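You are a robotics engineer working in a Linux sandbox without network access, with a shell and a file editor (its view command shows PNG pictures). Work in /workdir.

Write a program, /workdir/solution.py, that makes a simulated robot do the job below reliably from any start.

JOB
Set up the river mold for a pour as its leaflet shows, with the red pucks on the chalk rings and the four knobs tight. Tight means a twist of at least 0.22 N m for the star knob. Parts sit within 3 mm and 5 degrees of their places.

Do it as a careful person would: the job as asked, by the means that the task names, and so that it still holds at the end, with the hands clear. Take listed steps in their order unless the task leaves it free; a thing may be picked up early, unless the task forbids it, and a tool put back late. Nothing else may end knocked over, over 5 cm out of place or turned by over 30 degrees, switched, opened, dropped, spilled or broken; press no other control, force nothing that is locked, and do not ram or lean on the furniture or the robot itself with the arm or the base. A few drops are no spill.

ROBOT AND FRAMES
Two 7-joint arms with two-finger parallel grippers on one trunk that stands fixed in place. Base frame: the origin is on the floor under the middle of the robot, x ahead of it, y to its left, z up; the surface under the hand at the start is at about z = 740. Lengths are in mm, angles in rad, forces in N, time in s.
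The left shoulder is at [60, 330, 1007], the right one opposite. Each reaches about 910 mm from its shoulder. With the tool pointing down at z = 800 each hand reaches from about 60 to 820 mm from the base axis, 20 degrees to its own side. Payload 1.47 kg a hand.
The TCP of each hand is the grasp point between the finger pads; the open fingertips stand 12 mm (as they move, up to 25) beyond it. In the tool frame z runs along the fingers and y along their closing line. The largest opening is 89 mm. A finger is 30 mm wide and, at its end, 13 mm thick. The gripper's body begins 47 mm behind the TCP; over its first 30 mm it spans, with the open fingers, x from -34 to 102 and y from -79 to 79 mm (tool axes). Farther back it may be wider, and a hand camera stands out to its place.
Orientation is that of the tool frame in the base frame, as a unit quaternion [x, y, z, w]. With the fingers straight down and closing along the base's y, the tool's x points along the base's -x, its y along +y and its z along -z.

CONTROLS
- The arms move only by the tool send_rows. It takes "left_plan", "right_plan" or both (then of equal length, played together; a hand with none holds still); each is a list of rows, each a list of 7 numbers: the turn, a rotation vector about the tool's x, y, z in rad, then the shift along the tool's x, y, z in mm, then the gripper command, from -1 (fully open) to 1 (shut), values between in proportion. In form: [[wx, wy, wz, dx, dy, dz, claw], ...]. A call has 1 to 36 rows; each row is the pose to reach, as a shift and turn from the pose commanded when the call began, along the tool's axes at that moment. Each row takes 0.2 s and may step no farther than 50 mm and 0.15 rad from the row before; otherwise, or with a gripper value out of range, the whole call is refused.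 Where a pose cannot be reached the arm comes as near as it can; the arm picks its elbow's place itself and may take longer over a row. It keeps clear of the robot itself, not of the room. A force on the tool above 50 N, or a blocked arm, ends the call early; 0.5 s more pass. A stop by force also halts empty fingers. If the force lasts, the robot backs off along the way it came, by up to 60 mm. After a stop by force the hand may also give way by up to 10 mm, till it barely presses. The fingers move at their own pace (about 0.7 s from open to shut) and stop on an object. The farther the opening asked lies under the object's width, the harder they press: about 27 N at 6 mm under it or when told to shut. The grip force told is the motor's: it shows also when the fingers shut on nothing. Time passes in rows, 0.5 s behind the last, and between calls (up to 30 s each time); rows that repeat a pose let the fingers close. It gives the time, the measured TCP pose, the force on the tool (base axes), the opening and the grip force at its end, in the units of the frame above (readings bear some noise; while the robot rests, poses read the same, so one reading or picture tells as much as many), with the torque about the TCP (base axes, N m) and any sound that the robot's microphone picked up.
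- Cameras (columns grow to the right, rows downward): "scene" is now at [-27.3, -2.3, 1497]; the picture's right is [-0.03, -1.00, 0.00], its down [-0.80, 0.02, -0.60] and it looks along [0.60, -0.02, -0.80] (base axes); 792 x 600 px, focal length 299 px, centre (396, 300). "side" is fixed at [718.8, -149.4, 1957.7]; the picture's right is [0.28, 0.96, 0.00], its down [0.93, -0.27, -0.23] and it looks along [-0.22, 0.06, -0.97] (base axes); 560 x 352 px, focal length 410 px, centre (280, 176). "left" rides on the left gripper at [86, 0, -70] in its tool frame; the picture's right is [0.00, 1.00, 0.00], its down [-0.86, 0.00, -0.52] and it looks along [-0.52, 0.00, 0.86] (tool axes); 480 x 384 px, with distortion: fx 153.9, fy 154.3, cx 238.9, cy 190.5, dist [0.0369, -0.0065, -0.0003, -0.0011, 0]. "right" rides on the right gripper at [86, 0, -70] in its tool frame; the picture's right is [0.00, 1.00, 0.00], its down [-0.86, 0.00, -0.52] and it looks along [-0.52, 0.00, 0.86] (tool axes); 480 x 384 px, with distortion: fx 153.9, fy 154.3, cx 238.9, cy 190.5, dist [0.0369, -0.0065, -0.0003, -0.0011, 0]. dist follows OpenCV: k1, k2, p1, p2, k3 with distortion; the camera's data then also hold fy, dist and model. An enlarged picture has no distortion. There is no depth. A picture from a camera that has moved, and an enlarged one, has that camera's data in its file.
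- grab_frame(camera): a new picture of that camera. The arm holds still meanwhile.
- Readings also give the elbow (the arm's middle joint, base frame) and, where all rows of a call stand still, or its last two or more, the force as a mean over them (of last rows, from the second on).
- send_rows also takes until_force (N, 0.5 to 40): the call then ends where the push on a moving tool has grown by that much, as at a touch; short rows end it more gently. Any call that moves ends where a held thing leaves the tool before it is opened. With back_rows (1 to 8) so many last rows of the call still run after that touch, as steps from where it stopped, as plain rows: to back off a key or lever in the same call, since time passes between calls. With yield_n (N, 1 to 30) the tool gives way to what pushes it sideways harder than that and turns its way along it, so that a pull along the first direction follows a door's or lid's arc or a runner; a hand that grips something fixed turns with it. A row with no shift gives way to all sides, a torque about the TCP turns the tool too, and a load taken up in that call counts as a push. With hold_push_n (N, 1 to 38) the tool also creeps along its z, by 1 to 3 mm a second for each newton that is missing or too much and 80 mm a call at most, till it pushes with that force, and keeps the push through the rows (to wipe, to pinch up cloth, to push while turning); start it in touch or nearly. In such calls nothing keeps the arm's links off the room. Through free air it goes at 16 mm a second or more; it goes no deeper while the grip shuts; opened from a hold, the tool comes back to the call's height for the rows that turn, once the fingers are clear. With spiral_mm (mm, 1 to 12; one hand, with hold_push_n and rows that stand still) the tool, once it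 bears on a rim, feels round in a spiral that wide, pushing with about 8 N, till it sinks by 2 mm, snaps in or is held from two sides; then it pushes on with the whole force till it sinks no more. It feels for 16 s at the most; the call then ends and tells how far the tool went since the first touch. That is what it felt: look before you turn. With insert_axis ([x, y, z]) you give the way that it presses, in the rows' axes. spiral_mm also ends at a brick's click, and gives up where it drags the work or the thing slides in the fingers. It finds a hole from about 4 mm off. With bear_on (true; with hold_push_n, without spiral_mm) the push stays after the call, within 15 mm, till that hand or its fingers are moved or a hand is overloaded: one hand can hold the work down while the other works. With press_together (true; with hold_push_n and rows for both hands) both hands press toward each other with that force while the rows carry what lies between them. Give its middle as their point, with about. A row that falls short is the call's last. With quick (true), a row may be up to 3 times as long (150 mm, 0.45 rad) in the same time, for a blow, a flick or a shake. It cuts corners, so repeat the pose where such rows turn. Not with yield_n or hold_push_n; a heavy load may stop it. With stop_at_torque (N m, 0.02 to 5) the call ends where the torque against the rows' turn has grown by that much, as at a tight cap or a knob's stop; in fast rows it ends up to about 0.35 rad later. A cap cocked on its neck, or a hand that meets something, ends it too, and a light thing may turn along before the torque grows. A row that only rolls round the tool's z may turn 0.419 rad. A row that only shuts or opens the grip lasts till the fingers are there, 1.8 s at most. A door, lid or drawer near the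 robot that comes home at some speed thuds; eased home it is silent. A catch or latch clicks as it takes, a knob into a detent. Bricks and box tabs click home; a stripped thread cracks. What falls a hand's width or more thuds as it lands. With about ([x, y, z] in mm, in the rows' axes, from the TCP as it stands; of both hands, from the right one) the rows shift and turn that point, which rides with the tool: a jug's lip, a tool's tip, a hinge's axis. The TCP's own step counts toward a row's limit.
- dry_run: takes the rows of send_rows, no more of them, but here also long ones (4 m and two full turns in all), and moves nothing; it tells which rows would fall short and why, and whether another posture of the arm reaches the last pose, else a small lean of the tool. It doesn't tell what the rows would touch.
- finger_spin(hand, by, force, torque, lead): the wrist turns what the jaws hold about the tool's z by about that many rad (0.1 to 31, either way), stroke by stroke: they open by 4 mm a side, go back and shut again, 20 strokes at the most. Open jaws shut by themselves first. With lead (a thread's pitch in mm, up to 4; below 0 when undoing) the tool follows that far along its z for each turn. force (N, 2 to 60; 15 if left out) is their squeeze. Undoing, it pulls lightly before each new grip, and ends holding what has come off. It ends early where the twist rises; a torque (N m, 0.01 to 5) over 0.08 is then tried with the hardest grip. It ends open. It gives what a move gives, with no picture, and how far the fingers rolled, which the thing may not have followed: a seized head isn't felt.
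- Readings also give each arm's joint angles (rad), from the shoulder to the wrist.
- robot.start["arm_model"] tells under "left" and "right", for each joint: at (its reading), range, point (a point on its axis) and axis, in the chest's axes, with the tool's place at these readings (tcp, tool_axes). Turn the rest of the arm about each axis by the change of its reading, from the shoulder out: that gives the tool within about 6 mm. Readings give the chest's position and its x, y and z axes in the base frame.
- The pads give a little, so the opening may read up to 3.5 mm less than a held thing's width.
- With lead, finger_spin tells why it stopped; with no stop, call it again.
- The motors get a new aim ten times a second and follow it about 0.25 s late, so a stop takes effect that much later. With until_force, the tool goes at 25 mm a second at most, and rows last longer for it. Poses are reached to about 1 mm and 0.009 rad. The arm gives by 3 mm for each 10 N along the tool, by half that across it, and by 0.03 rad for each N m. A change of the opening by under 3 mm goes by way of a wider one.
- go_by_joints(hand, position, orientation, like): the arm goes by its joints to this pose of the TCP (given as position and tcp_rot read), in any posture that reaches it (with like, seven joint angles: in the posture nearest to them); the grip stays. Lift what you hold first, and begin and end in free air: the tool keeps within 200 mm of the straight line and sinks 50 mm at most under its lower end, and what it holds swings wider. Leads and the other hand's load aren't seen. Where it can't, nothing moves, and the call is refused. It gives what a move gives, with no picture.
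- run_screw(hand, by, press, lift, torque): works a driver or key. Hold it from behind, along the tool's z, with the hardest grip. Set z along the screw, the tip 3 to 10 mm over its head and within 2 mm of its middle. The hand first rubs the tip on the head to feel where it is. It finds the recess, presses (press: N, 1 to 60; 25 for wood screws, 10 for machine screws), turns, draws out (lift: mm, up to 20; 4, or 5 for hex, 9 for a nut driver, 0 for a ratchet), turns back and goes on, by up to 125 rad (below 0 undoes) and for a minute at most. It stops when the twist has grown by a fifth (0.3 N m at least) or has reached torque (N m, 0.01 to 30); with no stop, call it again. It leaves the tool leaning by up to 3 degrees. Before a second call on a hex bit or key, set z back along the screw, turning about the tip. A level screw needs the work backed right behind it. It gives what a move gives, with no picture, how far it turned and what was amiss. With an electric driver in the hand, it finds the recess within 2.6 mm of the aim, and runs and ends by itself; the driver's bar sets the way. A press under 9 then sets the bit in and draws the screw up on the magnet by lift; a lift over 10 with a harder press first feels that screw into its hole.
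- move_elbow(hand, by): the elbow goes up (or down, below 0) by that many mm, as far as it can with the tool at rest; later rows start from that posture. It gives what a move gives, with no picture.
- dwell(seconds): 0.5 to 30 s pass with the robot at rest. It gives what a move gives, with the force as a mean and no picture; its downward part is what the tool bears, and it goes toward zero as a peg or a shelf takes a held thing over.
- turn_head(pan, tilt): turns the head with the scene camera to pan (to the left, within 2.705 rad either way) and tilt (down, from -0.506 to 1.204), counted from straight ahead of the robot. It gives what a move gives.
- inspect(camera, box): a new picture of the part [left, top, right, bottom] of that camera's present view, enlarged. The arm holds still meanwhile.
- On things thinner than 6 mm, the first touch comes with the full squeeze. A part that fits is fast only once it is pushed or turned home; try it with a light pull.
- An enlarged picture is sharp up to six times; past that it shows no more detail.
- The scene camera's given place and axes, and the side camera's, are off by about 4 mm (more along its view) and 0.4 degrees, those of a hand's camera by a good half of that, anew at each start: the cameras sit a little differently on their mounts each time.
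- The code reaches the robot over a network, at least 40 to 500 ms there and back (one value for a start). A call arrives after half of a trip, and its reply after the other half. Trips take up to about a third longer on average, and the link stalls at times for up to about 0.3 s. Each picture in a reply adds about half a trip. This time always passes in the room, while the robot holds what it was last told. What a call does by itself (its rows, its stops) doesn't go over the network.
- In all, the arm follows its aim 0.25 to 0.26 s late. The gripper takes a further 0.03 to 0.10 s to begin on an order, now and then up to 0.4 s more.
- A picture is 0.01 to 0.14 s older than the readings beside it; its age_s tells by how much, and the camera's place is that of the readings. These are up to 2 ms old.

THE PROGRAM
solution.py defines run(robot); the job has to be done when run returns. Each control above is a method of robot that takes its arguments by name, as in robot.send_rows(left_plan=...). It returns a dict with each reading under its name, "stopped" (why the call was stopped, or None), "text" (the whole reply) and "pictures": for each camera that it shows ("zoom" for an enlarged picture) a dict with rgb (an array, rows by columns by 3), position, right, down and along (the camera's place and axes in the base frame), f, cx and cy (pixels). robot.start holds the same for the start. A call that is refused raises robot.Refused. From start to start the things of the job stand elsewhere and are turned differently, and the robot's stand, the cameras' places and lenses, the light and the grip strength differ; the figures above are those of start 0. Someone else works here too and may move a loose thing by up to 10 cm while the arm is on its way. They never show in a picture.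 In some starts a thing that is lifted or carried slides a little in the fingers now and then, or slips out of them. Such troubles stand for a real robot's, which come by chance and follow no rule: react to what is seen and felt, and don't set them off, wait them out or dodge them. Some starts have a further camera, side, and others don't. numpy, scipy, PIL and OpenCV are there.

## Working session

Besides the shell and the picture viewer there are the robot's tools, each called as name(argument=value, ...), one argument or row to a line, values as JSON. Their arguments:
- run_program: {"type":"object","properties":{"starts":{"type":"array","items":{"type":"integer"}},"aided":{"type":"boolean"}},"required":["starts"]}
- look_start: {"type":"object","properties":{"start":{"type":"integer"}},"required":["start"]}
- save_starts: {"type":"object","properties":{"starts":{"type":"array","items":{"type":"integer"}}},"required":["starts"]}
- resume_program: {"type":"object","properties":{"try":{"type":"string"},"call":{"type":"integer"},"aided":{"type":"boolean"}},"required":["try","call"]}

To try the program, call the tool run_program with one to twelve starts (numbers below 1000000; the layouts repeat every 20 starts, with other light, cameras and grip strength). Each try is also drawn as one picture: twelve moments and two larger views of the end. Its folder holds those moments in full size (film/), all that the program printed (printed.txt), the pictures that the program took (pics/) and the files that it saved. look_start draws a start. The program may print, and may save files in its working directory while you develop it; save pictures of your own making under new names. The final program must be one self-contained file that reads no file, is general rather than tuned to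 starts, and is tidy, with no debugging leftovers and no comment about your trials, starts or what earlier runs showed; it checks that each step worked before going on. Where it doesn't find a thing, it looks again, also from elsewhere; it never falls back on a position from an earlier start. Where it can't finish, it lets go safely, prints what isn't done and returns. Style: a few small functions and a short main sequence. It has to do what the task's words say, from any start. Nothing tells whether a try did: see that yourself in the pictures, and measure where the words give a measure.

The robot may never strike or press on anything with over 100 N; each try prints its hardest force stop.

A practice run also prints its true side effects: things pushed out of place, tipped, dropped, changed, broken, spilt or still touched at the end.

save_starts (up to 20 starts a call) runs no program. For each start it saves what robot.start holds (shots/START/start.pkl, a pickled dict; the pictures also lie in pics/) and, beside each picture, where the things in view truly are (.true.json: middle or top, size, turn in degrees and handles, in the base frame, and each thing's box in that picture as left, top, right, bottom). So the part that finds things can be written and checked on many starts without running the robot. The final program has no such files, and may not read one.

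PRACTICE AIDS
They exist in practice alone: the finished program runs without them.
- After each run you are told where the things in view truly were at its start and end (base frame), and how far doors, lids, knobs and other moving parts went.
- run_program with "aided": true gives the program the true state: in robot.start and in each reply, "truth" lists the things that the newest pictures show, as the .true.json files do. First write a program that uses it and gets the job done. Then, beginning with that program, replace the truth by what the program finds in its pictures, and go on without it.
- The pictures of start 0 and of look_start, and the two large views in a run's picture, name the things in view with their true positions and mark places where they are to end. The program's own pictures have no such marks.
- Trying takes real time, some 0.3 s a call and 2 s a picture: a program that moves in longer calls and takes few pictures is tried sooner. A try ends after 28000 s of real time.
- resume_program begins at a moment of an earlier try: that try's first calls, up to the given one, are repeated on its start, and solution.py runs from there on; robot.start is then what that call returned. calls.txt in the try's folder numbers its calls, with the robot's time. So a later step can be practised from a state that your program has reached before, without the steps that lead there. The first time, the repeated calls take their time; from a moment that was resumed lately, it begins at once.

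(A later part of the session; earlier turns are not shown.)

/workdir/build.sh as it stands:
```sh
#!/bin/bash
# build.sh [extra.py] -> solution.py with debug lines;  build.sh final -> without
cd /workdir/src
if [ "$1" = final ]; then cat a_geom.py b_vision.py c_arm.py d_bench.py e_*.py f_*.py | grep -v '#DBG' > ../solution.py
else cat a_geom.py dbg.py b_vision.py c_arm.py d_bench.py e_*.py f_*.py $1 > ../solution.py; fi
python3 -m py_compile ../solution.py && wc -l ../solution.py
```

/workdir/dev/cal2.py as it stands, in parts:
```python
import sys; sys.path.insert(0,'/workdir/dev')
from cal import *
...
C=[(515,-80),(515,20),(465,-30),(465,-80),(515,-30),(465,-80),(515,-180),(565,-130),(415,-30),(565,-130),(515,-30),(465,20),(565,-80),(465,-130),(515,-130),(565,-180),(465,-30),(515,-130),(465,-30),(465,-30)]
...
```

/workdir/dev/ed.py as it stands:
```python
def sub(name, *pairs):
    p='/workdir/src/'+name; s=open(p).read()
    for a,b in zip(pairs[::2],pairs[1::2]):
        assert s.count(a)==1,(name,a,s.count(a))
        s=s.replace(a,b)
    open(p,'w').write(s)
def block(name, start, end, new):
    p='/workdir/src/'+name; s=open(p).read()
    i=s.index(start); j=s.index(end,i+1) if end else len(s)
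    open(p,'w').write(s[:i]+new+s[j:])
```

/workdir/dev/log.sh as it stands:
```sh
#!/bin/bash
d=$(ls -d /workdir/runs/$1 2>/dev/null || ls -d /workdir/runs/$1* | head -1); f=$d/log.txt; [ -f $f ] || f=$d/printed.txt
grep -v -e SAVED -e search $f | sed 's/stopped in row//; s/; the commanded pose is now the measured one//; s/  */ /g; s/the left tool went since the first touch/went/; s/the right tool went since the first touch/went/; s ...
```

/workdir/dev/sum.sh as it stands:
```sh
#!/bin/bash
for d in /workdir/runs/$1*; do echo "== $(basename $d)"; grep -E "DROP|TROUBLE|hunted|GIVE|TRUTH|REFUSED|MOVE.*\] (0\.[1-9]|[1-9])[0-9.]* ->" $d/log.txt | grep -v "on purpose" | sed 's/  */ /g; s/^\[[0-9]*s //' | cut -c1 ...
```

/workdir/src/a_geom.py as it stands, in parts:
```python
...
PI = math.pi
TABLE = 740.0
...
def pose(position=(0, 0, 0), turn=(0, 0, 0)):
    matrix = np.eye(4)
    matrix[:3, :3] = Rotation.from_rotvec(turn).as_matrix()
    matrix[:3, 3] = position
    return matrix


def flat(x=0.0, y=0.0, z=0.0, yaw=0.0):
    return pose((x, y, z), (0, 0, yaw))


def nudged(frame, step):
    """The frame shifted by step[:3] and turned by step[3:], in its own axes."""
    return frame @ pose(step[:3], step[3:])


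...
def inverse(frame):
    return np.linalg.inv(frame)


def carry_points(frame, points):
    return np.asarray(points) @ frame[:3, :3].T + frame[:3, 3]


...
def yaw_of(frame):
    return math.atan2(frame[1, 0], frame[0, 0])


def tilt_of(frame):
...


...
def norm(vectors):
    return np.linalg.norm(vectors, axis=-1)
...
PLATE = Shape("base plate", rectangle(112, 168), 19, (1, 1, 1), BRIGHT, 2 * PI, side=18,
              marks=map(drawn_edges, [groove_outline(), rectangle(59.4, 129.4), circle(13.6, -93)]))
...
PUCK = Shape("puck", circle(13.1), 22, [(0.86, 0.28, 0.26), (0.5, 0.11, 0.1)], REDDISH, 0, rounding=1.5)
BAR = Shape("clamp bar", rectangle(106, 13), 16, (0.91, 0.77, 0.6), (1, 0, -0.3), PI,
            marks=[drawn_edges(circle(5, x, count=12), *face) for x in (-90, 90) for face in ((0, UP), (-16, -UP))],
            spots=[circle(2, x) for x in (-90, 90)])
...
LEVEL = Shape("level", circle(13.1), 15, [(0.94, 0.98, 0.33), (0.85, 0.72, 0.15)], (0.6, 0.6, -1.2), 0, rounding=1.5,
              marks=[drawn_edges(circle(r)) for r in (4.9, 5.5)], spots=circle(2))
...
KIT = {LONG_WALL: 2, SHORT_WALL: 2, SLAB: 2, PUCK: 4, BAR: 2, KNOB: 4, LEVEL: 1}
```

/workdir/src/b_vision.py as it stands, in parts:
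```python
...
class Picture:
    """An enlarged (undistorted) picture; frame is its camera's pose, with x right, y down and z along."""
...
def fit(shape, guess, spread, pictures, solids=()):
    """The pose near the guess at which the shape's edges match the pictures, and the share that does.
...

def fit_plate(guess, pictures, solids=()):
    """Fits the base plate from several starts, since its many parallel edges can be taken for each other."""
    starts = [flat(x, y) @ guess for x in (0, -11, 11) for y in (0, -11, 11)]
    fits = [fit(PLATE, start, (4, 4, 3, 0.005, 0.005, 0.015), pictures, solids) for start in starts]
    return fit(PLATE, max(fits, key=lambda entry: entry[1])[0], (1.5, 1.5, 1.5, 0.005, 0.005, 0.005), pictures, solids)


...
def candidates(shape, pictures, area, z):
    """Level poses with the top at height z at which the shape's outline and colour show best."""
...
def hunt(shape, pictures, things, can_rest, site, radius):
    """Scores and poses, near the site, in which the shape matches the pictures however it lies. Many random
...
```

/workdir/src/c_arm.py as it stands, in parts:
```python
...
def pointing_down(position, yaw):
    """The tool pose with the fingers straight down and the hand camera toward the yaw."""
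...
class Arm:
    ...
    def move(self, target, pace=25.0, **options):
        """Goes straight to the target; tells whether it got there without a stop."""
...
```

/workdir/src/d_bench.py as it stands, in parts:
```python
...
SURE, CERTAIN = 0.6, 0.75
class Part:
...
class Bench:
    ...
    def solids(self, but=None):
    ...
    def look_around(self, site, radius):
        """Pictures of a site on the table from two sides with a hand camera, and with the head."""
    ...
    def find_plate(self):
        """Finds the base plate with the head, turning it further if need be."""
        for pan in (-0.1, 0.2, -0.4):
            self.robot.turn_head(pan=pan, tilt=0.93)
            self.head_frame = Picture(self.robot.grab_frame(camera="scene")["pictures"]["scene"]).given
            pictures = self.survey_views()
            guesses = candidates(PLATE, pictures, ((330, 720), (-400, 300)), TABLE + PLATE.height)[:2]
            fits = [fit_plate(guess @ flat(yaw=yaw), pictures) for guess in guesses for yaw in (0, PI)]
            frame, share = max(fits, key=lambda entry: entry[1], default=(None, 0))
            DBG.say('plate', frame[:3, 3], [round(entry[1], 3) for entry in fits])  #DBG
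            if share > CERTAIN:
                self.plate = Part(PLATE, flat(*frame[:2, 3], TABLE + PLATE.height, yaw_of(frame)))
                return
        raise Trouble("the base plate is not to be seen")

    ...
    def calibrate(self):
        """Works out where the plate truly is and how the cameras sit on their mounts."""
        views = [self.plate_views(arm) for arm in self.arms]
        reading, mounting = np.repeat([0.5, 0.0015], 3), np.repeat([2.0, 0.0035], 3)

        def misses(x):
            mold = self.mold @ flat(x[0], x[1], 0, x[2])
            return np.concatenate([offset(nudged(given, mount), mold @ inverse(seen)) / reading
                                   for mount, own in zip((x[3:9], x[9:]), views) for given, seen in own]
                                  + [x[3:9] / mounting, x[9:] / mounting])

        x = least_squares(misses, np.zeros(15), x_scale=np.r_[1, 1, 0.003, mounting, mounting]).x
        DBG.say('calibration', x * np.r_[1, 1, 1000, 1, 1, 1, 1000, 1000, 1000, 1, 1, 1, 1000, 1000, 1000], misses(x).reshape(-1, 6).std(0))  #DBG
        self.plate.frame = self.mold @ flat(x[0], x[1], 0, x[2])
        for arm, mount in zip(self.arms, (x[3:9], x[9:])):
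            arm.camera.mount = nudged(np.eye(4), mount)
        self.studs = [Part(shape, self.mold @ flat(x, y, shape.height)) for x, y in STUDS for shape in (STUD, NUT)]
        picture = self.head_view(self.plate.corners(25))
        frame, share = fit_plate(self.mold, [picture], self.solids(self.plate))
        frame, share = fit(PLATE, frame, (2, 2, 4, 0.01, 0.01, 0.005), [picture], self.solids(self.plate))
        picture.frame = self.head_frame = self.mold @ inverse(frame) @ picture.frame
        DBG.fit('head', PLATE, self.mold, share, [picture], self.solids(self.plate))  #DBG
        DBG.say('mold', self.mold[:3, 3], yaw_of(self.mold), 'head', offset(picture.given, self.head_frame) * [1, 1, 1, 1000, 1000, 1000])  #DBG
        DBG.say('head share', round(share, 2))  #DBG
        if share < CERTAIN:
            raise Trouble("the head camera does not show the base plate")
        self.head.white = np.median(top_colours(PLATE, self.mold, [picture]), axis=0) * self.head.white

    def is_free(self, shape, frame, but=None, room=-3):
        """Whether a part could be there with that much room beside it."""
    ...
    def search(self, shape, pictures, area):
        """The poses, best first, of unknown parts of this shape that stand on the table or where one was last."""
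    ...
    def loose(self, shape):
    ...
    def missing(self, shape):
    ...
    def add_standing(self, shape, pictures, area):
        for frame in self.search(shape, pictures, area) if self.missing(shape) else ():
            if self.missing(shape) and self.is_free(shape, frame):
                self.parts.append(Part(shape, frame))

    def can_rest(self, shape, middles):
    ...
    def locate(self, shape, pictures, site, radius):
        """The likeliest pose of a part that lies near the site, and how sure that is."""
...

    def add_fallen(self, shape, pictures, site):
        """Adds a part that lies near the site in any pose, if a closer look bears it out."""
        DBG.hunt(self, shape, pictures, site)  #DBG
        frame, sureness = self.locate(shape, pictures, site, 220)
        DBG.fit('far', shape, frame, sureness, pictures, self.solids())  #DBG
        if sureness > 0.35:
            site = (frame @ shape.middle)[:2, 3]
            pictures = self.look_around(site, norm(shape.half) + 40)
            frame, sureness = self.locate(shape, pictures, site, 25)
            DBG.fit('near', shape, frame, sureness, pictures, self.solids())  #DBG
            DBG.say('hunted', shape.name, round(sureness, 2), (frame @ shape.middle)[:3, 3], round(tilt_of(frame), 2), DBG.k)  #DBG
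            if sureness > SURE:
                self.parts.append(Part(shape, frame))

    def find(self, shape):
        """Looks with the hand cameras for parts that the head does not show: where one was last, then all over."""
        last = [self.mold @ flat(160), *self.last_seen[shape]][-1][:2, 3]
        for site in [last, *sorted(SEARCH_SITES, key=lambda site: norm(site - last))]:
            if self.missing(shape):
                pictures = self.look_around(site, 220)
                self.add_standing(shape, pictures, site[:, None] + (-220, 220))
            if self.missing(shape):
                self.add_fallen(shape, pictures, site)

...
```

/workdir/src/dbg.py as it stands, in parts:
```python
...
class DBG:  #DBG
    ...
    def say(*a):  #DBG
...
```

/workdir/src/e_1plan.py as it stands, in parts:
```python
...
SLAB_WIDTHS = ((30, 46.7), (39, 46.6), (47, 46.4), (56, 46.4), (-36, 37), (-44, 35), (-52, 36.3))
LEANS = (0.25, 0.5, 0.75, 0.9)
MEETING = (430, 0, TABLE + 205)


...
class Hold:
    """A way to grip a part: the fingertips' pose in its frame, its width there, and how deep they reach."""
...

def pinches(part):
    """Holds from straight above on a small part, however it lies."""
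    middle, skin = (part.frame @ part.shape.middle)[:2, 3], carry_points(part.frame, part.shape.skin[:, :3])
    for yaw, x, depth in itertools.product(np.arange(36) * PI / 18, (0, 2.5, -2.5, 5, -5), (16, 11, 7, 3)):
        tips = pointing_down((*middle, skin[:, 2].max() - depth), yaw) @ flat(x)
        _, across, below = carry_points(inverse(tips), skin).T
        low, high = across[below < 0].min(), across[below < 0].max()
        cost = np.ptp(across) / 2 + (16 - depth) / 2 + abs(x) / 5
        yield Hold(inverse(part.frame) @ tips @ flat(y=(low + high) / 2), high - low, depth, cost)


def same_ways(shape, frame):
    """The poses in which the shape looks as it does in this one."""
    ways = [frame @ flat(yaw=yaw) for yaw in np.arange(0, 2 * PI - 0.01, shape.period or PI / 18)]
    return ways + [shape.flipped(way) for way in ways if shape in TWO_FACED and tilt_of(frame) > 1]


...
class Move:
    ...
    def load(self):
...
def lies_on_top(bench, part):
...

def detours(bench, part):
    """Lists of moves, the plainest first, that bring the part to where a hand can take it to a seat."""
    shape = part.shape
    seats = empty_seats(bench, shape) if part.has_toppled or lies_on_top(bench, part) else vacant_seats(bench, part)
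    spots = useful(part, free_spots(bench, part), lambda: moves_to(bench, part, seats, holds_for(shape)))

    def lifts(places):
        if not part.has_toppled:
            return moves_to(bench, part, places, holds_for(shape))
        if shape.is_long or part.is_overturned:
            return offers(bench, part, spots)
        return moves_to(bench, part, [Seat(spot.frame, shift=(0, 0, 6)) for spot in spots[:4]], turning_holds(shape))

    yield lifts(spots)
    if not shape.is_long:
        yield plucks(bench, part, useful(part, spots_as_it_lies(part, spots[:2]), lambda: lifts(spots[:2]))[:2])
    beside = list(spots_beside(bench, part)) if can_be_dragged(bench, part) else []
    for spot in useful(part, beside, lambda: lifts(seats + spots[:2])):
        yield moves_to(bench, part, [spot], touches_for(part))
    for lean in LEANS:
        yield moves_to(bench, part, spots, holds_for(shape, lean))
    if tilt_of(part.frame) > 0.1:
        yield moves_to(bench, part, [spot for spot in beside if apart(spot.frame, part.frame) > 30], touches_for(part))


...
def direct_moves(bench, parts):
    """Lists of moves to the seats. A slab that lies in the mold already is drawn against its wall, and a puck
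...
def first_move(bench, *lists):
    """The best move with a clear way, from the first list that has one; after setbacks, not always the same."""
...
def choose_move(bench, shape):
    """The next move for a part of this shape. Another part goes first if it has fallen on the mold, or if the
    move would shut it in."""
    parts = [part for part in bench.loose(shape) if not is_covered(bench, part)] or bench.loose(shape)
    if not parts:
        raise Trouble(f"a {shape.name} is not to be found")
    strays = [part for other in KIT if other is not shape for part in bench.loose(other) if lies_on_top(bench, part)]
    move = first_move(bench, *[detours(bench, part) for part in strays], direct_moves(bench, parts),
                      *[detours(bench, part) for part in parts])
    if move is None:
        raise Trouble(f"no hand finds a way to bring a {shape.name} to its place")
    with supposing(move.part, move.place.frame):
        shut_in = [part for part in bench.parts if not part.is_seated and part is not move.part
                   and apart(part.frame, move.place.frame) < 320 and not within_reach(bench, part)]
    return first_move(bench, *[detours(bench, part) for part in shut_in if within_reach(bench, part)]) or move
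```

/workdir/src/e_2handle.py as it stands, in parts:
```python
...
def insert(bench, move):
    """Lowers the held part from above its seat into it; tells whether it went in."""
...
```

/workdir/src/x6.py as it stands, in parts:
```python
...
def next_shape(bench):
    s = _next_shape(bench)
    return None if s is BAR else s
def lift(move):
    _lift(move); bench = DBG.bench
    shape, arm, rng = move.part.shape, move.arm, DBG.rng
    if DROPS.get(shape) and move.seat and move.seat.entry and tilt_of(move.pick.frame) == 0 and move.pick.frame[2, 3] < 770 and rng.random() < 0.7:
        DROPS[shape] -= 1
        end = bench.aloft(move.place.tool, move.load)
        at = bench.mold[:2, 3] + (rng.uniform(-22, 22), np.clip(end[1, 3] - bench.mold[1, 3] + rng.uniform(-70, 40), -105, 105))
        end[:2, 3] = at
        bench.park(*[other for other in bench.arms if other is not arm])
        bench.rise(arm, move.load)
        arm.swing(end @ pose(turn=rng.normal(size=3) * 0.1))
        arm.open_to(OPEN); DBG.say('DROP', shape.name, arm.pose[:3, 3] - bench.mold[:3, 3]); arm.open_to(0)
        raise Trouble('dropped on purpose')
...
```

```bash
cd /workdir; dev/log.sh 029_start64 | tail -16; for s in 73 74; do echo; echo == $s; dev/log.sh 029_start$s | sed -n '/DROP/,$p' | grep -E "DROP|TROUBLE|hunted|TRUTH|MOVE|width|at grasp|sight" | sed 's/^\[[0-9]*s //' | cut -c1-140; done
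```

```text
[8s #5] plate [508. -28.89 747.05] [np.float64(0.922), np.float64(0.981), np.float64(0.547), np.float64(0.553)]
[33s #10] cal 0.99 [ 9.1 -3.4 -2. 0.7 -3.3 0. ]
[37s #12] cal 1.0 [ 3.3 -1.5 -1.4 -2.6 -1.8 -0.5]
[41s #14] cal 0.99 [ 5.2 3.6 -3. -0.8 2.3 1.5]
[45s #16] cal 1.0 [10.4 1.4 -2.2 0.3 5.4 -0.6]
[55s #21] cal 1.0 [ 3.2 -3. 4.7 -5.2 0.4 6.5]
[59s #23] cal 0.99 [ 5.2 1.4 5.2 -3.4 4.1 7.6]
[63s #25] cal 1.0 [7.8 2.3 3.6 2.7 1.5 8.6]
[66s #27] cal 0.99 [ 8.7 -4.1 4.6 1.6 -5.2 6.8]
[73s #30] calibration [ 6.71 -0.14 3.87 -1.11 -2.47 -3.77 -1.8 -0.02 -4.21 2.05 -0.04 4.94 2.24 1.48 4.8 ] [0.87 1.34 1.7 1.07 0.74 0.68]
[73s #30] mold [514.71 -29.05 759. ] 0.0019264004048088958 head [ 0.7 -18.9 -5.07 -5.53 -1.47 -4.73]
[73s #30] head share 0.61
[73s #30] GIVE UP the head camera does not show the base plate

== 73
#655] DROP puck [ 16.42 -101.46 137.8 ]
#656] TROUBLE Trouble('dropped on purpose')
#684] hunted puck 1.08 [ 471.32 -193.04 770.48] 0.0 227
#684] TRUTH hold-down puck [ 6.92 -63.56 11. ] -147.0 tilt 180
#684] TRUTH hold-down puck [46.92 82.44 35. ] 180.0 tilt 90
#684] MOVE puck right [512.03 -57.55 793.82] 1.57 -> [385.65 90.46 752.99] 16.9
#689] sight puck 0.9 [-0.7 -0. 0.8 -0. 15.6 0. ] 228
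#691] sight puck 0.83 [-0.2 0. -0.7 -0. 20.2 0. ] 229
#694] at grasp [ 0.6 0.4 -0.5 1.9 6. 5.9]
#695] width 21.9
#712] TROUBLE Trouble('a puck does not stand upright where it was let go')
#722] TRUTH hold-down puck [ 6.92 -63.56 11. ] -147.0 tilt 180
#722] TRUTH hold-down puck [-70.08 224.44 -6. ] 120.0 tilt 90
#722] MOVE puck left [396.61 96.29 762. ] 0.0 -> [510.05 -54.25 803. ] 4.6
#730] sight puck 0.29 [-1.6 -4.7 -0. 0. 0. -0. ] 240
#730] TROUBLE Trouble('a puck is not where it was')
#740] TRUTH hold-down puck [ 6.92 -63.56 11. ] -147.0 tilt 180
#740] TRUTH hold-down puck [-70.08 224.44 -6. ] 120.0 tilt 90
#740] MOVE puck right [396.6 96.36 762. ] 0.0 -> [ 510.18 -204.25 803. ] 4.7
#748] sight puck 0.28 [-2.3 0.3 0. 0. 0. 0. ] 243
#748] TROUBLE Trouble('a puck is not where it was')
#755] TRUTH hold-down puck [ 6.92 -63.56 11. ] -147.0 tilt 180
#755] TRUTH hold-down puck [-70.08 224.44 -6. ] 120.0 tilt 90
#755] MOVE puck right [396.62 96.31 762. ] 0.0 -> [510.05 -54.25 803. ] 4.5
#763] sight puck 0.37 [-2. -0.9 0. 0. 0. -0. ] 246
#765] sight puck 0.5 [-1.3 0.6 0. 0. 0. 0. ] 247
#768] at grasp [ 0.8 -0.1 -1. 0. -0. -2.6]
#769] width 26.3
#800] MOVE puck left [ 471.32 -193.04 781.48] 0.0 -> [395.35 95.64 762. ] 13.6
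#810] sight puck 0.77 [ 0.1 -0.1 0. 0. 0. 0. ] 262
#812] sight puck 0.79 [ 0.6 0.3 -0. -0. -0. -0. ] 263
#815] at grasp [ 3. -0.3 -17.3 1.2 -1.3 4.2]
#815] TROUBLE Trouble('the fingers did not get down to a puck')
#827] TRUTH hold-down puck [ 6.92 -63.56 11. ] -147.0 tilt 180
#827] TRUTH hold-down puck [45.92 73.44 35. ] 85.0 tilt 90
#827] TROUBLE Trouble('no hand finds a way to bring a puck to its place')
#839] TRUTH hold-down puck [ 6.92 -63.56 11. ] -147.0 tilt 180
#839] TRUTH hold-down puck [45.92 73.44 35. ] 85.0 tilt 90
#839] TROUBLE Trouble('no hand finds a way to bring a puck to its place')
#851] TRUTH hold-down puck [ 6.92 -63.56 11. ] -147.0 tilt 180
#851] TRUTH hold-down puck [45.92 73.44 35. ] 85.0 tilt 90
#851] TROUBLE Trouble('no hand finds a way to bring a puck to its place')
#863] TRUTH hold-down puck [ 6.92 -63.56 11. ] -147.0 tilt 180
#863] TRUTH hold-down puck [45.92 73.44 35. ] 85.0 tilt 90

== 74
#496] DROP puck [ -18.35 -101.25 138.6 ]
#497] TROUBLE Trouble('dropped on purpose')
#523] hunted puck 1.07 [ 518.08 -137.16 773.7 ] 1.57 145
#523] TRUTH hold-down puck [ 2.75 -7.05 13. ] 8.0 tilt 90
#523] MOVE puck left [650.65 252.69 762. ] 0.0 -> [ 469.65 -204.35 803. ] 4.6
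#528] sight puck 0.81 [-1.2 -0.7 0. 0. 0. -0. ] 146
#530] sight puck 0.88 [ 0.2 0.3 0. 0. 0. -0. ] 147
#533] at grasp [-1.8 -1.6 0.2 0.7 2.7 -0. ]
#534] width 26.2
#539] DROP puck [-11.45 -36.85 137.7 ]
#540] TROUBLE Trouble('dropped on purpose')
#570] hunted puck 0.86 [ 516.71 -208.75 770.6 ] 0.0 153
#570] TRUTH hold-down puck [ 2.75 -79.05 11. ] -14.0 tilt 180
#570] TRUTH hold-down puck [ 2.75 -7.05 13. ] 8.0 tilt 90
#570] MOVE puck right [380.59 9.98 762. ] 0.0 -> [ 559.14 -204.55 803. ] 4.6
#575] sight puck 0.61 [-0.5 0. 0. 0. 0. 0. ] 154
#577] sight puck 0.66 [-0.2 -0.9 0. 0. 0. 0. ] 155
#580] at grasp [ 0.8 -1.3 0.4 -0. -0. 2. ]
#581] width 25.4
#585] DROP puck [-12.55 -70.55 137.8 ]
#586] TROUBLE Trouble('dropped on purpose')
#610] hunted puck 0.97 [ 518.52 -243.74 768.99] 0.0 161
#610] TRUTH hold-down puck [ 3.75 -113.05 11. ] 165.0 tilt 0
#610] TRUTH hold-down puck [ 4.75 -73.05 11. ] -14.0 tilt 180
#610] TRUTH hold-down puck [ 2.75 -7.05 13. ] 8.0 tilt 90
#610] MOVE puck left [ 519.47 -148.07 773.7 ] 1.57 -> [454.27 155.77 752.99] 21.5
#615] sight puck 0.96 [-1.4 0. 0.7 0. 7.8 0. ] 162
#617] sight puck 0.97 [ 0.9 -0. 0.3 0. 8.2 0. ] 163
#620] at grasp [-1.1 1.3 -0.9 0. 0. 4.3]
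#621] width 0.0
#624] TROUBLE Trouble('the fingers missed a puck')
#634] TRUTH hold-down puck [ 3.75 -113.05 11. ] 165.0 tilt 0
#634] TRUTH hold-down puck [ 4.75 -73.05 11. ] -14.0 tilt 180
#634] TRUTH hold-down puck [ 2.75 -8.05 13. ] 8.0 tilt 90
#634] MOVE puck left [ 517.48 -148.8 773.7 ] 1.57 -> [454.33 155.94 752.99] 20.8
#642] sight puck 0.92 [ 0.2 -0. 1.8 -0. -4.7 -0. ] 166
#644] sight puck 0.95 [ 1.3 -0. 0.4 -0. -10.4 -0. ] 167
#647] at grasp [ 0. -0.9 0.2 -4.6 7.7 -2.7]
#648] width 0.0
#651] TROUBLE Trouble('the fingers missed a puck')
#661] TRUTH hold-down puck [ 3.75 -113.05 11. ] 165.0 tilt 0
#661] TRUTH hold-down puck [ 4.75 -73.05 11. ] -14.0 tilt 180
#661] TRUTH hold-down puck [ 3.75 -9.05 13. ] 8.0 tilt 90
#661] MOVE puck left [ 517.85 -150.16 773.7 ] 1.57 -> [454.36 156.01 752.99] 20.7
#669] sight puck 0.93 [ 0.2 -0. 0.7 -0. -12.2 -0. ] 170
#671] sight puck 0.97 [ 1.9 -0. -1.1 -0. -19.6 -0. ] 171
#674] at grasp [ 0.9 1.4 -0.8 -2. -0.1 -3.4]
#675] width 0.1
#678] TROUBLE Trouble('the fingers missed a puck')
#688] TRUTH hold-down puck [ 3.75 -113.05 11. ] 165.0 tilt 0
#688] TRUTH hold-down puck [ 4.75 -73.05 11. ] -14.0 tilt 180
#688] TRUTH hold-down puck [ 3.75 -9.05 13. ] 8.0 tilt 90
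#688] MOVE puck left [ 517.93 -150.14 773.7 ] 1.57 -> [505.57 88.17 752.99] 21.2
#696] sight puck 0.95 [ 0.7 -0. 0.9 -0. -8.2 -0. ] 174
#698] sight puck 0.97 [-0.1 -0. 0.5 -0. -8. -0. ] 175
#701] at grasp [ 0.8 -0.4 -1. 2.3 -3.8 0.2]
#702] width 0.0
#705] TROUBLE Trouble('the fingers missed a puck')
#715] TRUTH hold-down puck [ 3.75 -113.05 11. ] 165.0 tilt 0
#715] TRUTH hold-down puck [ 4.75 -73.05 11. ] -14.0 tilt 180
#715] TRUTH hold-down puck [ 3.75 -10.05 13. ] 8.0 tilt 90
#715] MOVE puck right [ 518.07 -151.27 773.7 ] 1.57 -> [454.38 156.06 752.99] 20.7
#723] sight puck 0.96 [ 2.8 -0. 0.6 -0. -17.5 -0. ] 178
#725] sight puck 0.98 [ 1. -0. 0.5 0. 6.7 0. ] 179
#728] at grasp [-1.4 0.4 -0.1 2. 0.2 -0.4]
#729] width 0.0
#732] TROUBLE Trouble('the fingers missed a puck')
#739] TRUTH hold-down puck [ 3.75 -113.05 11. ] 165.0 tilt 0
#739] TRUTH hold-down puck [ 4.75 -73.05 11. ] -14.0 tilt 180
#739] TRUTH hold-down puck [ 3.75 -7.05 13. ] 8.0 tilt 90
#739] MOVE puck right [ 518.33 -147.93 773.7 ] 1.57 -> [454.35 155.98 752.99] 20.8
#747] sight puck 0.94 [ 3.1 -0. 0.7 -0. -4.9 -0. ] 182
#749] sight puck 0.98 [ 0.3 -0. -0.2 -0. -9.1 -0. ] 183
#752] at grasp [-1.5 -0.5 0.2 2.2 -1.8 0.4]
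#753] width 0.1
#756] TROUBLE Trouble('the fingers missed a puck')
#782] hunted puck 1.09 [ 517.79 -136.66 771.63] 1.57 189
#782] TRUTH hold-down puck [ 3.75 -113.05 11. ] 165.0 tilt 0
#782] TRUTH hold-down puck [ 4.75 -73.05 11. ] -14.0 tilt 180
#782] TRUTH hold-down puck [ 3.75 -6.05 13. ] 8.0 tilt 90
#782] MOVE puck right [ 519.52 -147.52 771.63] 1.57 -> [454.39 156.09 752.99] 20.0
#787] sight puck 0.91 [-0.3 0. 0.5 -0. -6.3 -0. ] 190
#789] sight puck 0.97 [ 1.4 -0. -0.7 -0. -1.1 -0. ] 191
#792] at grasp [-0.2 -0.5 -1.2 -3.7 -4.3 -1.2]
#793] width 21.9
#810] TROUBLE Trouble('a puck does not stand upright where it was let go')
#820] TRUTH hold-down puck [ 3.75 -113.05 11. ] 165.0 tilt 0
#820] TRUTH hold-down puck [ 4.75 -73.05 11. ] -14.0 tilt 180
#820] TRUTH hold-down puck [-69.25 291.95 -6. ] 70.0 tilt 90
#820] MOVE puck left [454.34 157.5 753.46] 1.57 -> [ 444.38 -419.98 768. ] 3.2
#829] sight puck 0.93 [ -0. -0.9 -0.6 -16. 0. 0. ] 202
#831] sight puck 0.9 [ 0. 0.6 0.8 2.5 -0. -0. ] 203
#834] at grasp [ 1.5 -2.8 -0.7 -1.9 -2.1 5.8]
#835] width 26.1
#854] MOVE puck right [ 444.75 -420.9 762. ] 0.0 -> [ 559.14 -204.55 803. ] 4.5
#865] sight puck 0.49 [ 0.8 -0.6 -0. 0. 0. -0. ] 212
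#867] sight puck 0.9 [-0. 0. 0. 0. 0. 0.] 213
#870] at grasp [ 2.1 0.6 -0. -0. 0. 0.8]
#871] width 26.0
#907] TROUBLE Trouble('no hand finds a way to bring a puck to its place')
#933] hunted puck 1.0 [ 518.67 -203.03 770.34] 0.0 233
#933] TRUTH hold-down puck [ 3.75 -113.05 11. ] 165.0 tilt 0
#933] TRUTH hold-down puck [ 4.75 -73.05 11. ] -14.0 tilt 180
#933] TROUBLE Trouble('no hand finds a way to bring a puck to its place')
#958] hunted puck 1.03 [ 518.42 -243.82 768.97] 0.0 239
#958] TRUTH hold-down puck [ 3.75 -113.05 11. ] 165.0 tilt 0
#958] TRUTH hold-down puck [ 4.75 -73.05 11. ] -14.0 tilt 180
```

```bash
cd /workdir; dev/log.sh 029_start73 | sed -n '/#769\]/,/#800\]/p' | cut -c1-150 | grep -E "watch|aim|check"; dev/log.sh 029_start73 | grep "review puck" | tail -4;  grep -h "search puck" runs/029_start73/log.txt | cut -c1-150
cat > /tmp/e6.py <<'EOF'
import sys; sys.path.insert(0,'/workdir/dev')
from ed import *
sub('d_bench.py', '''                self.plate = Part(PLATE, flat(*frame[:2, 3], TABLE + PLATE.height, yaw_of(frame)))
''', '''                self.plate = Part(PLATE, flat(*frame[:2, 3], TABLE + PLATE.height, yaw_of(frame)))
                self.head_frame = self.mold @ inverse(frame) @ self.head_frame
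''', '''        self.plate.frame = self.mold @ flat(x[0], x[1], 0, x[2])
''', '''        shift = self.mold @ flat(x[0], x[1], 0, x[2]) @ inverse(self.mold)
        self.plate.frame, self.head_frame = shift @ self.mold, shift @ self.head_frame
''', '''        frame, share = fit_plate(self.mold, [picture], self.solids(self.plate))
        frame, share = fit(PLATE, frame, (2, 2, 4, 0.01, 0.01, 0.005), [picture], self.solids(self.plate))
        picture.frame = self.head_frame = self.mold @ inverse(frame) @ picture.frame
''', '''        frame, share = fit(PLATE, self.mold, (2, 2, 4, 0.01, 0.01, 0.005), [picture], self.solids(self.plate))
        picture.frame = self.head_frame = self.mold @ inverse(frame) @ picture.frame
''')
block('e_1plan.py', 'def pinches(part):', 'def same_ways', '''def pinches(part):
    """Holds on a small part, however it lies. Fingers that lean reach into the river with their corners alone."""
    middle, skin = (part.frame @ part.shape.middle)[:2, 3], carry_points(part.frame, part.shape.skin[:, :3])
    for yaw, x, (lean, depth) in itertools.product(np.arange(24) * PI / 12, (0, 4, -4), PINCHES):
        lowest = pointing_down((*middle, skin[:, 2].max() - depth), yaw) @ flat(x)
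        _, across, below = carry_points(inverse(lowest), skin).T
        low, high = across[below < 0].min(), across[below < 0].max()
        tips = lowest @ pose((0, (low + high) / 2, 0), (0, lean, 0)) @ flat(15 * bool(lean))
        yield Hold(inverse(part.frame) @ tips, high - low, depth, (np.ptp(across) - depth + abs(x)) / 3 + 3 * lean)


''')
sub('e_1plan.py', 'LEANS = (0.25, 0.5, 0.75, 0.9)\n', 'LEANS = (0.25, 0.5, 0.75, 0.9)\nPINCHES = ((0, 16), (0, 10), (0.6, 14), (0.6, 10))\n',
'''def detours(bench, part):''', '''def lies_in_river(bench, part):
    place = carry_points(inverse(bench.mold), (part.frame @ part.shape.middle)[:3, 3])
    return not part.shape.is_long and (np.abs(place) < (60, 130, 25)).all()


def detours(bench, part):''',
'''    yield lifts(spots)
    if not''', '''    if not lies_in_river(bench, part):
        yield lifts(spots)
    if not''',
'''    if tilt_of(part.frame) > 0.1:
        yield moves_to''', '''    if tilt_of(part.frame) > 0.1 or lies_in_river(bench, part):
        yield moves_to''',
'''    strays = [part for other in KIT if other is not shape for part in bench.loose(other) if lies_on_top(bench, part)]
''', '''    strays = [part for other in KIT for part in bench.loose(other)
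              if lies_in_river(bench, part) or other is not shape and lies_on_top(bench, part)]
''', '''    move = first_move(bench, *[detours(bench, part) for part in strays], direct_moves(bench, parts),
                      *[detours(bench, part) for part in parts])''', '''    move = first_move(bench, *[detours(bench, part) for part in strays], direct_moves(bench, parts),
                      *[detours(bench, part) for part in parts if part not in strays])''')
sub('d_bench.py', '''        for frame in self.search(shape, pictures, area) if self.missing(shape) else ():
            if self.missing(shape) and self.is_free(shape, frame):
                self.parts.append(Part(shape, frame))
''', '''        """Adds the parts that stand about. A round one that was lost gets a closer look: it may lie on its side."""
        for frame in self.search(shape, pictures, area) if self.missing(shape) else ():
            if not self.missing(shape) or not self.is_free(shape, frame):
                continue
            if self.last_seen[shape] and shape in (PUCK, LEVEL):
                self.add_from_close(shape, frame)
            else:
                self.parts.append(Part(shape, frame))
''')
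block('d_bench.py', '    def add_fallen(self, shape, pictures, site):', '    def find(self, shape):', '''    def add_from_close(self, shape, frame):
        """Adds a part that seems to be about there, in the pose that a closer look shows, if it does."""
        site = (frame @ shape.middle)[:2, 3]
        pictures = self.look_around(site, norm(shape.half) + 40)
        frame, sureness = self.locate(shape, pictures, site, 25)
        DBG.fit('near', shape, frame, sureness, pictures, self.solids())  #DBG
        DBG.say('hunted', shape.name, round(sureness, 2), (frame @ shape.middle)[:3, 3], round(tilt_of(frame), 2), DBG.k)  #DBG
        if sureness > SURE:
            self.parts.append(Part(shape, frame))

    def add_fallen(self, shape, pictures, site):
        """Adds a part that lies near the site in any pose."""
        DBG.hunt(self, shape, pictures, site)  #DBG
        frame, sureness = self.locate(shape, pictures, site, 220)
        DBG.fit('far', shape, frame, sureness, pictures, self.solids())  #DBG
        if sureness > 0.35:
            self.add_from_close(shape, frame)

''')
EOF
python3 /tmp/e6.py; ./build.sh; cat > dev/cal4.py <<'EOF'
import sys; sys.path.insert(0,'/workdir/dev')
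from cal import *
from cal2 import C
import time
from multiprocessing import Pool
def fp(guess,pictures,starts,spread):
    fits = [fit(PLATE, flat(*s) @ guess, spread, pictures) for s in starts]
    return fit(PLATE, max(fits, key=lambda entry: entry[1])[0], (1.5, 1.5, 1.5, 0.005, 0.005, 0.005), pictures)
G=[(x,y,0) for x in (0,-11,11) for y in (0,-11,11)]
S=[(x,0,z) for x in (0,-11,11) for z in (0,-10,10)]
def one(d):
    n=int(d.split('start')[-1]); ps=sorted(glob.glob(d+'/pics/*zoom.png'), key=lambda p:int(p.split('/')[-1].split('_')[0])); rng=np.random.default_rng(n); out=[]
    for k in range(3):
        m=nudged(np.eye(4), rng.normal(size=6)*(4,4,10,.006,.006,.006))
        pictures=[Picture(load(p),m) for p in ps[:3]]
        gs = candidates(PLATE, pictures, ((330, 720), (-400, 300)), TABLE + PLATE.height)[:1]
        if not gs: out.append('none'); continue
        g=gs[0] if abs(yaw_of(gs[0]))<1 else gs[0]@flat(yaw=PI)
        r=[fp(g,pictures,G,(4,4,3,.005,.005,.015)), fp(g,pictures,S,(4,4,4,.005,.005,.015))]
        out.append(f'{(g[:2,3]-C[n%20]).round()} {r[0][1]:.2f} {r[1][1]:.2f} z{r[1][0][2,3]-759:.0f}')
    return f'{n} '+' | '.join(out)
if __name__=='__main__':
    with Pool(2) as p:
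        for o in p.map(one, sorted(glob.glob('/workdir/runs/028_start*'))): print(o)
EOF
OMP_NUM_THREADS=1 python3 dev/cal4.py
```

```text
[1505s #772] watch 0.54 0.54 moved [ 2.3 -0.3 1.4 -0.1 -0. -0. ] 249 off [ 2.1 0. 83.5 0.8 -1.6 2.3]
[1510s #776] watch 0.53 0.53 moved [ 0. -0.5 -0.1 -0. 0. -0. ] 251 off [ 0.3 0.1 21.8 1.7 -2.1 1.9]
[1515s #780] watch 0.73 0.73 moved [-1.9 0.1 -1.5 -0. 0.1 -0. ] 253 off [-1.3 0.1 0.6 1.4 -0.6 -6.6]
[1518s #784] watch 0.70 0.70 moved [-0. 0.8 -0.2 -0. 0. 0. ] 255 off [-1.3 0.6 0.5 -2.5 -0.5 1.1]
[1518s #784] aim [-1.84 0.55 0. ]
[1523s #789] watch 0.72 0.72 moved [-0.5 0. -0.2 -0.1 0.1 0. ] 257 off [-1. 0.3 0.2 -0.7 0.7 1.2]
[1523s #789] aim [-1.21 0.34 0. ]
[1527s #794] watch 0.74 0.79 moved [-1.7 -0.5 -1.6 0. 0. 0. ] 259 off [-1.7 0.6 -2.3 -2.5 -1.6 0.8]
[1527s #794] aim [0.59 0.61 0. ]
[1533s #800] check 0.56 0.56 moved [ 0.2 -1.9 1.6 -0. 0. 0. ] 261 off [ 0.8 -1.3 1.6 -2.5 -1.6 0.8] at [510.89 -55.56 804.61]
[1718s #851] review puck seated 0.53 0.52 [ 1.2 -0.7 0. 0. 0. 0. ]
[1772s #863] review puck seated 0.7 0.7 [-0.3 0.1 -0. 0. 0. -0. ]
[1772s #863] review puck seated 0.75 0.63 [-0. 0.1 0. 0. 0. -0. ]
[1772s #863] review puck seated 0.55 0.54 [ 1.1 -0.7 0. 0. 0. -0. ]
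[76s #31] search puck 1.00(653,259,0) 0.99(426,303,0) 0.97(361,255,0) 0.92(367,372,0) 0.12(637,252,0)
[1028s #621] search puck 0.00(505,-60,0)
[1050s #632] search puck 0.00(513,-55,0)
[1180s #669] search puck 0.00(483,-232,-6)
[1198s #678] search puck 0.01(485,-231,-6)
[1350s #722] search puck 0.60(397,96,0) 0.49(388,91,-59)
[1407s #740] search puck 0.60(397,96,0) 0.57(397,96,-20)
[1456s #755] search puck 0.60(397,96,0) 0.57(397,96,60)
[1610s #827] search puck 0.86(472,-193,-180)
[1664s #839] search puck 0.87(472,-193,-180)
[1718s #851] search puck 0.87(472,-193,-180)
[1772s #863] search puck 0.87(472,-193,-180)
1837 ../solution.py
60 [-1. 16.] 0.99 0.99 z-10 | [ 3. -4.] 0.99 0.99 z1 | [9. 4.] 0.99 0.99 z-13
61 [-1.  4.] 0.99 0.99 z-1 | [ 29. -10.] 0.73 0.99 z24 | [  1. -10.] 0.99 0.99 z-4
62 [ 5. 10.] 0.99 0.99 z5 | [9. 8.] 0.99 0.99 z13 | [ 9. -2.] 0.99 0.99 z3
63 [-17.  -4.] 0.99 0.99 z7 | [11. -8.] 0.99 0.99 z-4 | [ 5. -2.] 0.99 0.99 z6
64 [-11.  -4.] 0.98 0.98 z2 | [-19.   4.] 0.98 0.98 z-11 | [-7.  6.] 0.98 0.98 z-0
65 [-3.  4.] 0.99 0.99 z-11 | [  7. -10.] 0.99 0.99 z14 | [-7. -6.] 0.99 0.99 z-1
66 [-1.  4.] 0.98 0.98 z-0 | [-3. -4.] 0.98 0.98 z-7 | [ 5. -4.] 0.98 0.98 z-8
67 [ -9. -10.] 0.97 0.97 z-2 | [-1. -4.] 0.97 0.97 z9 | [ -7. -20.] 0.97 0.97 z11
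68 [ -7. -12.] 0.98 0.98 z-8 | [-1. -2.] 0.98 0.98 z13 | [-5.  2.] 0.98 0.98 z-7
69 [-15. 116.] 0.30 0.46 z-3 | [ 1. -2.] 0.96 0.96 z3 | [-5. -4.] 0.96 0.96 z1
70 [ 1. -2.] 1.00 1.00 z-8 | [-5.  2.] 1.00 1.00 z-10 | [-3.  0.] 0.99 1.00 z-11
71 [ 5. -2.] 0.98 0.98 z1 | [11. -4.] 0.98 0.98 z8 | [-1. -2.] 0.98 0.98 z-6
```

```bash
cd /workdir; cat > /tmp/e7.py <<'EOF'
import sys; sys.path.insert(0,'/workdir/dev')
from ed import *
sub('b_vision.py', '''    starts = [flat(x, y) @ guess for x in (0, -11, 11) for y in (0, -11, 11)]
    fits = [fit(PLATE, start, (4, 4, 3, 0.005, 0.005, 0.015), pictures, solids) for start in starts]
    return fit(PLATE, max(fits, key=lambda entry: entry[1])[0], (1.5, 1.5, 1.5, 0.005, 0.005, 0.005), pictures, solids)
''', '''    starts = [flat(x, y, z) @ guess for x in (0, -11, 11) for y, z in ((0, 0), (-11, 0), (11, 0), (0, -10), (0, 10))]
    fits = [fit(PLATE, start, (4, 4, 4, 0.005, 0.005, 0.015), pictures) for start in starts]
    return fit(PLATE, max(fits, key=lambda entry: entry[1])[0], (1.5, 1.5, 1.5, 0.005, 0.005, 0.005), pictures)
''', 'def fit_plate(guess, pictures, solids=()):', 'def fit_plate(guess, pictures):')
sub('d_bench.py', 'TABLE + PLATE.height)[:2]', 'TABLE + PLATE.height)[:3]')
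EOF
python3 /tmp/e7.py; ./build.sh; export OMP_NUM_THREADS=1; (timeout 560 python3 dev/chan.py via 0 > /tmp/via.txt 2>&1 &) ; timeout 560 python3 dev/chan.py puck 0 24; tail -9 /tmp/via.txt
```

```text
1837 ../solution.py
17 2 [  -3. -109.] lying 54 FAIL 73s
0 0 [  5. -27.] lying 116 r w31 d10 c11 t1.6; r w26 d22 c3 t0.0; r w26 d13 c4 t0.0; 157s
9 3 [-7. 22.] lying 103 l w25 d10 c8 t1.6; l w26 d22 c3 t0.0; l w26 d13 c4 t0.0; 92s
10 1 [ -2. 100.] lying 97 rD w0 d0 c4 t1.6; r w27 d10 c10 t1.6; l w26 d22 c3 t0.0; l w26 d13 c4 t0.0; 217s
11 r1:0/402 l0:0/474 r1:0/595 r0:0/355 l1:0/429 0.8s
12 r0:0/189 l2:0/586 l0:54/696 r1:0/312 l0:0/191 l1:0/244 l1:0/446 0.5s
13 r1:0/433 r0:0/355 l0:0/233 r2:0/825 r0:0/152 l1:0/514 0.5s
14 r2:0/478 l0:0/194 r1:0/389 r2:0/627 l1:0/491 0.5s
15 r0:0/88 r2:0/613 r0:0/354 l0:0/192 r1:0/244 l1:0/364 0.5s
16 l0:0/213 l0:0/96 r2:0/544 l1:0/438 r1:0/522 0.7s
17 r0:0/130 r2:0/545 r1:0/591 r0:0/47 r1:0/483 0.5s
18 r0:0/111 l1:0/577 l0:0/194 l1:0/518 l1:0/565 0.8s
19 r2:0/484 r0:0/212 l2:0/584 l0:0/171 l1:0/486 0.8s
```

```bash
cd /workdir; export OMP_NUM_THREADS=1; timeout 500 python3 -m cProfile -o /tmp/prof dev/chan.py puck 0 2; python3 -c "
import pstats; pstats.Stats('/tmp/prof').sort_stats('cumtime').print_stats(28)" | cut -c1-150 | tail -34
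```

```text
17 2 [  -3. -109.] lying 54 FAIL 78s
0 0 [  5. -27.] lying 116 r w31 d10 c11 t1.6; r w26 d22 c3 t0.0; r w26 d13 c4 t0.0; 172s
   Ordered by: cumulative time
   List reduced from 2669 to 28 due to restriction <28>

   ncalls  tottime  percall  cumtime  percall filename:lineno(function)
    535/1    0.105    0.000  251.834  251.834 {built-in method builtins.exec}
        1    0.002    0.002  251.834  251.834 dev/chan.py:1(<module>)
        4    0.001    0.000  249.786   62.446 <string>:1482(choose_move)
        7    0.000    0.000  249.412   35.630 <string>:1463(first_move)
    97799    2.962    0.000  243.313    0.002 <string>:1267(__init__)
     1944    0.453    0.000  235.159    0.121 <string>:1307(stances)
       56    0.134    0.002  234.993    4.196 <string>:1313(moves_to)
       11    0.000    0.000  232.212   21.110 <string>:1415(detours)
        6    0.002    0.000  223.668   37.278 <string>:1356(useful)
    42850    8.957    0.000  218.169    0.005 <string>:834(clearance)
   430260   66.542    0.000  171.928    0.000 <string>:178(clearance)
       36    0.000    0.000  165.362    4.593 <string>:1419(<lambda>)
       13    0.001    0.000   64.672    4.975 <string>:1421(lifts)
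       12    0.000    0.000   58.064    4.839 <string>:1431(<lambda>)
  3473846   31.935    0.000   31.935    0.000 {method 'reduce' of 'numpy.ufunc' objects}
   474628    1.430    0.000   26.341    0.000 <string>:51(inverse)
   626331   22.466    0.000   22.828    0.000 <string>:55(carry_points)
  1136232    2.621    0.000   20.706    0.000 <string>:75(norm)
   430283    0.898    0.000   13.920    0.000 {method 'all' of 'numpy.ndarray' objects}
      194    0.001    0.000   13.794    0.071 {built-in method builtins.sorted}
       30    0.014    0.000   13.791    0.460 <string>:1393(plucks)
    86286    5.051    0.000   10.459    0.000 <string>:717(posture)
```

```bash
cd /workdir; python3 - <<'EOF'
import sys; sys.path.insert(0,'/workdir/dev')
from ed import *
sub('x6.py', 'tilt_of(move.pick.frame) == 0 and move.pick.frame[2, 3] < 770 and rng.random() < 0.7', 'tilt_of(move.pick.frame) < 0.05 and move.pick.frame[2, 3] < 770 and rng.random() < 0.65',
 'return None if s is BAR else s', 'return None if s is BAR or time.time() - DBG.t0 > 1900 else s', 'rng.uniform(-22, 22)', 'rng.uniform(-35, 35)')
EOF
./build.sh x6.py
```

```text
1865 ../solution.py
```

run_program(
  starts=[64,72],
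  aided=true,
)

```text
start 64: the program ran to its end; ended at 1291 s after 701 calls; force stops 0; side effects: none; picture: runs/030_start64/film.png
truly, at the start (base frame, mm): long mold wall middle [559.0, 182.0, 762.0], turned -2.0 degrees; short mold wall middle [552.0, 320.0, 762.0], turned -96.0 degrees; walnut slab middle [512.0, -240.0, 751.0], turned -11.0 degrees; clamp bar middle [497.0, -410.0, 748.0], turned 87.0 degrees; long mold wall middle [564.0, 222.0, 762.0], turned 0.0 degrees; short mold wall middle [680.0, 351.0, 762.0], turned -26.0 degrees; walnut slab middle [540.0, -334.0, 751.0], turned 179.0 degrees; clamp bar middle [678.0, -507.0, 748.0], turned -119.0 degrees; hold-down puck middle [514.0, 400.0, 751.0], turned 162.0 degrees; hold-down puck middle [566.0, 369.0, 751.0], turned -42.0 degrees; hold-down puck middle [389.0, 337.0, 751.0], turned 169.0 degrees; hold-down puck middle [371.0, 163.0, 751.0], turned -23.0 degrees; bubble level middle [425.0, 412.0, 747.0], turned -114.0 degrees; star knob middle [721.0, 80.0, 750.0], turned 5.0 degrees; star knob middle [684.0, -20.0, 750.0], turned -71.0 degrees; star knob middle [687.0, -149.0, 750.0], turned -57.0 degrees
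truly, at the end (base frame, mm): long mold wall middle [581.0, -30.0, 775.0], turned 90.0 degrees; short mold wall middle [515.0, 107.0, 775.0], turned -90.0 degrees; walnut slab middle [552.0, -30.0, 770.0], turned 90.0 degrees; clamp bar middle [497.0, -410.0, 748.0], turned 87.0 degrees; long mold wall middle [449.0, -30.0, 775.0], turned -90.0 degrees; short mold wall middle [515.0, -166.0, 775.0], turned -90.0 degrees; walnut slab middle [478.0, -28.0, 770.0], turned -90.0 degrees; clamp bar middle [678.0, -507.0, 748.0], turned -119.0 degrees; hold-down puck middle [560.0, -106.0, 792.0], turned 115.0 degrees; hold-down puck middle [469.0, -105.0, 792.0], turned -92.0 degrees; hold-down puck middle [559.0, 44.0, 792.0], turned 139.0 degrees; hold-down puck middle [471.0, 45.0, 792.0], turned 78.0 degrees; bubble level middle [425.0, 412.0, 747.0], turned -114.0 degrees; star knob middle [721.0, 80.0, 750.0], turned 5.0 degrees; star knob middle [684.0, -20.0, 750.0], turned -71.0 degrees; star knob middle [687.0, -149.0, 750.0], turned -57.0 degrees
Trying again with a long wall: stopped (left hand): the held thing left the tool; the commanded pose is now the measured one.
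Trying again with a puck: dropped on purpose.
Trying again with a puck: dropped on purpose.
Trying again with a puck: a puck does not stand upright where it was let go.
Not done: clamp bar, 2 of 2 not in place.
Not done: knob, 4 of 4 not in place.
Not done: level, 1 of 1 not in place.

start 72: the program ran to its end; ended at 1532 s after 786 calls; force stops 0; side effects: none; picture: runs/030_start72/film.png
truly, at the start (base frame, mm): long mold wall middle [424.0, 73.0, 762.0], turned -89.0 degrees; short mold wall middle [624.0, 273.0, 762.0], turned -158.0 degrees; walnut slab middle [568.0, -294.0, 751.0], turned 5.0 degrees; clamp bar middle [641.0, -496.0, 748.0], turned -77.0 degrees; long mold wall middle [605.0, 187.0, 762.0], turned 0.0 degrees; short mold wall middle [547.0, 124.0, 762.0], turned 118.0 degrees; walnut slab middle [676.0, -409.0, 751.0], turned 178.0 degrees; clamp bar middle [583.0, -575.0, 748.0], turned 82.0 degrees; hold-down puck middle [758.0, 79.0, 751.0], turned 67.0 degrees; hold-down puck middle [688.0, 129.0, 751.0], turned -29.0 degrees; hold-down puck middle [497.0, 289.0, 751.0], turned 145.0 degrees; hold-down puck middle [755.0, 367.0, 751.0], turned -25.0 degrees; bubble level middle [508.0, 357.0, 747.0], turned 25.0 degrees; star knob middle [789.0, 298.0, 750.0], turned -140.0 degrees; star knob middle [699.0, 36.0, 750.0], turned -61.0 degrees; star knob middle [425.0, -186.0, 750.0], turned -166.0 degrees
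truly, at the end (base frame, mm): long mold wall middle [499.0, -80.0, 775.0], turned -90.0 degrees; short mold wall middle [565.0, 56.0, 775.0], turned 90.0 degrees; walnut slab middle [601.0, -80.0, 770.0], turned 90.0 degrees; clamp bar middle [641.0, -496.0, 748.0], turned -77.0 degrees; long mold wall middle [631.0, -80.0, 775.0], turned 90.0 degrees; short mold wall middle [565.0, -216.0, 775.0], turned 90.0 degrees; walnut slab middle [528.0, -81.0, 770.0], turned -90.0 degrees; clamp bar middle [583.0, -575.0, 748.0], turned 82.0 degrees; hold-down puck middle [610.0, -155.0, 792.0], turned 32.0 degrees; hold-down puck middle [519.0, -155.0, 792.0], turned -58.0 degrees; hold-down puck middle [494.0, -370.0, 753.0], turned 180.0 degrees; hold-down puck middle [608.0, -4.0, 792.0], turned -54.0 degrees; bubble level middle [508.0, 357.0, 747.0], turned 25.0 degrees; star knob middle [789.0, 298.0, 750.0], turned -140.0 degrees; star knob middle [699.0, 36.0, 750.0], turned -61.0 degrees; star knob middle [425.0, -186.0, 750.0], turned -166.0 degrees
Trying again with a puck: dropped on purpose.
Trying again with a puck: a puck does not stand upright where it was let go.
Trying again with a puck: dropped on purpose.
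Trying again with a puck: dropped on purpose.
Trying again with a puck: a puck does not stand upright where it was let go.
Trying again with a puck: a place is out of reach.
Not done: puck, 1 of 4 not in place.
Not done: clamp bar, 2 of 2 not in place.
Not done: knob, 4 of 4 not in place.
Not done: level, 1 of 1 not in place.
```

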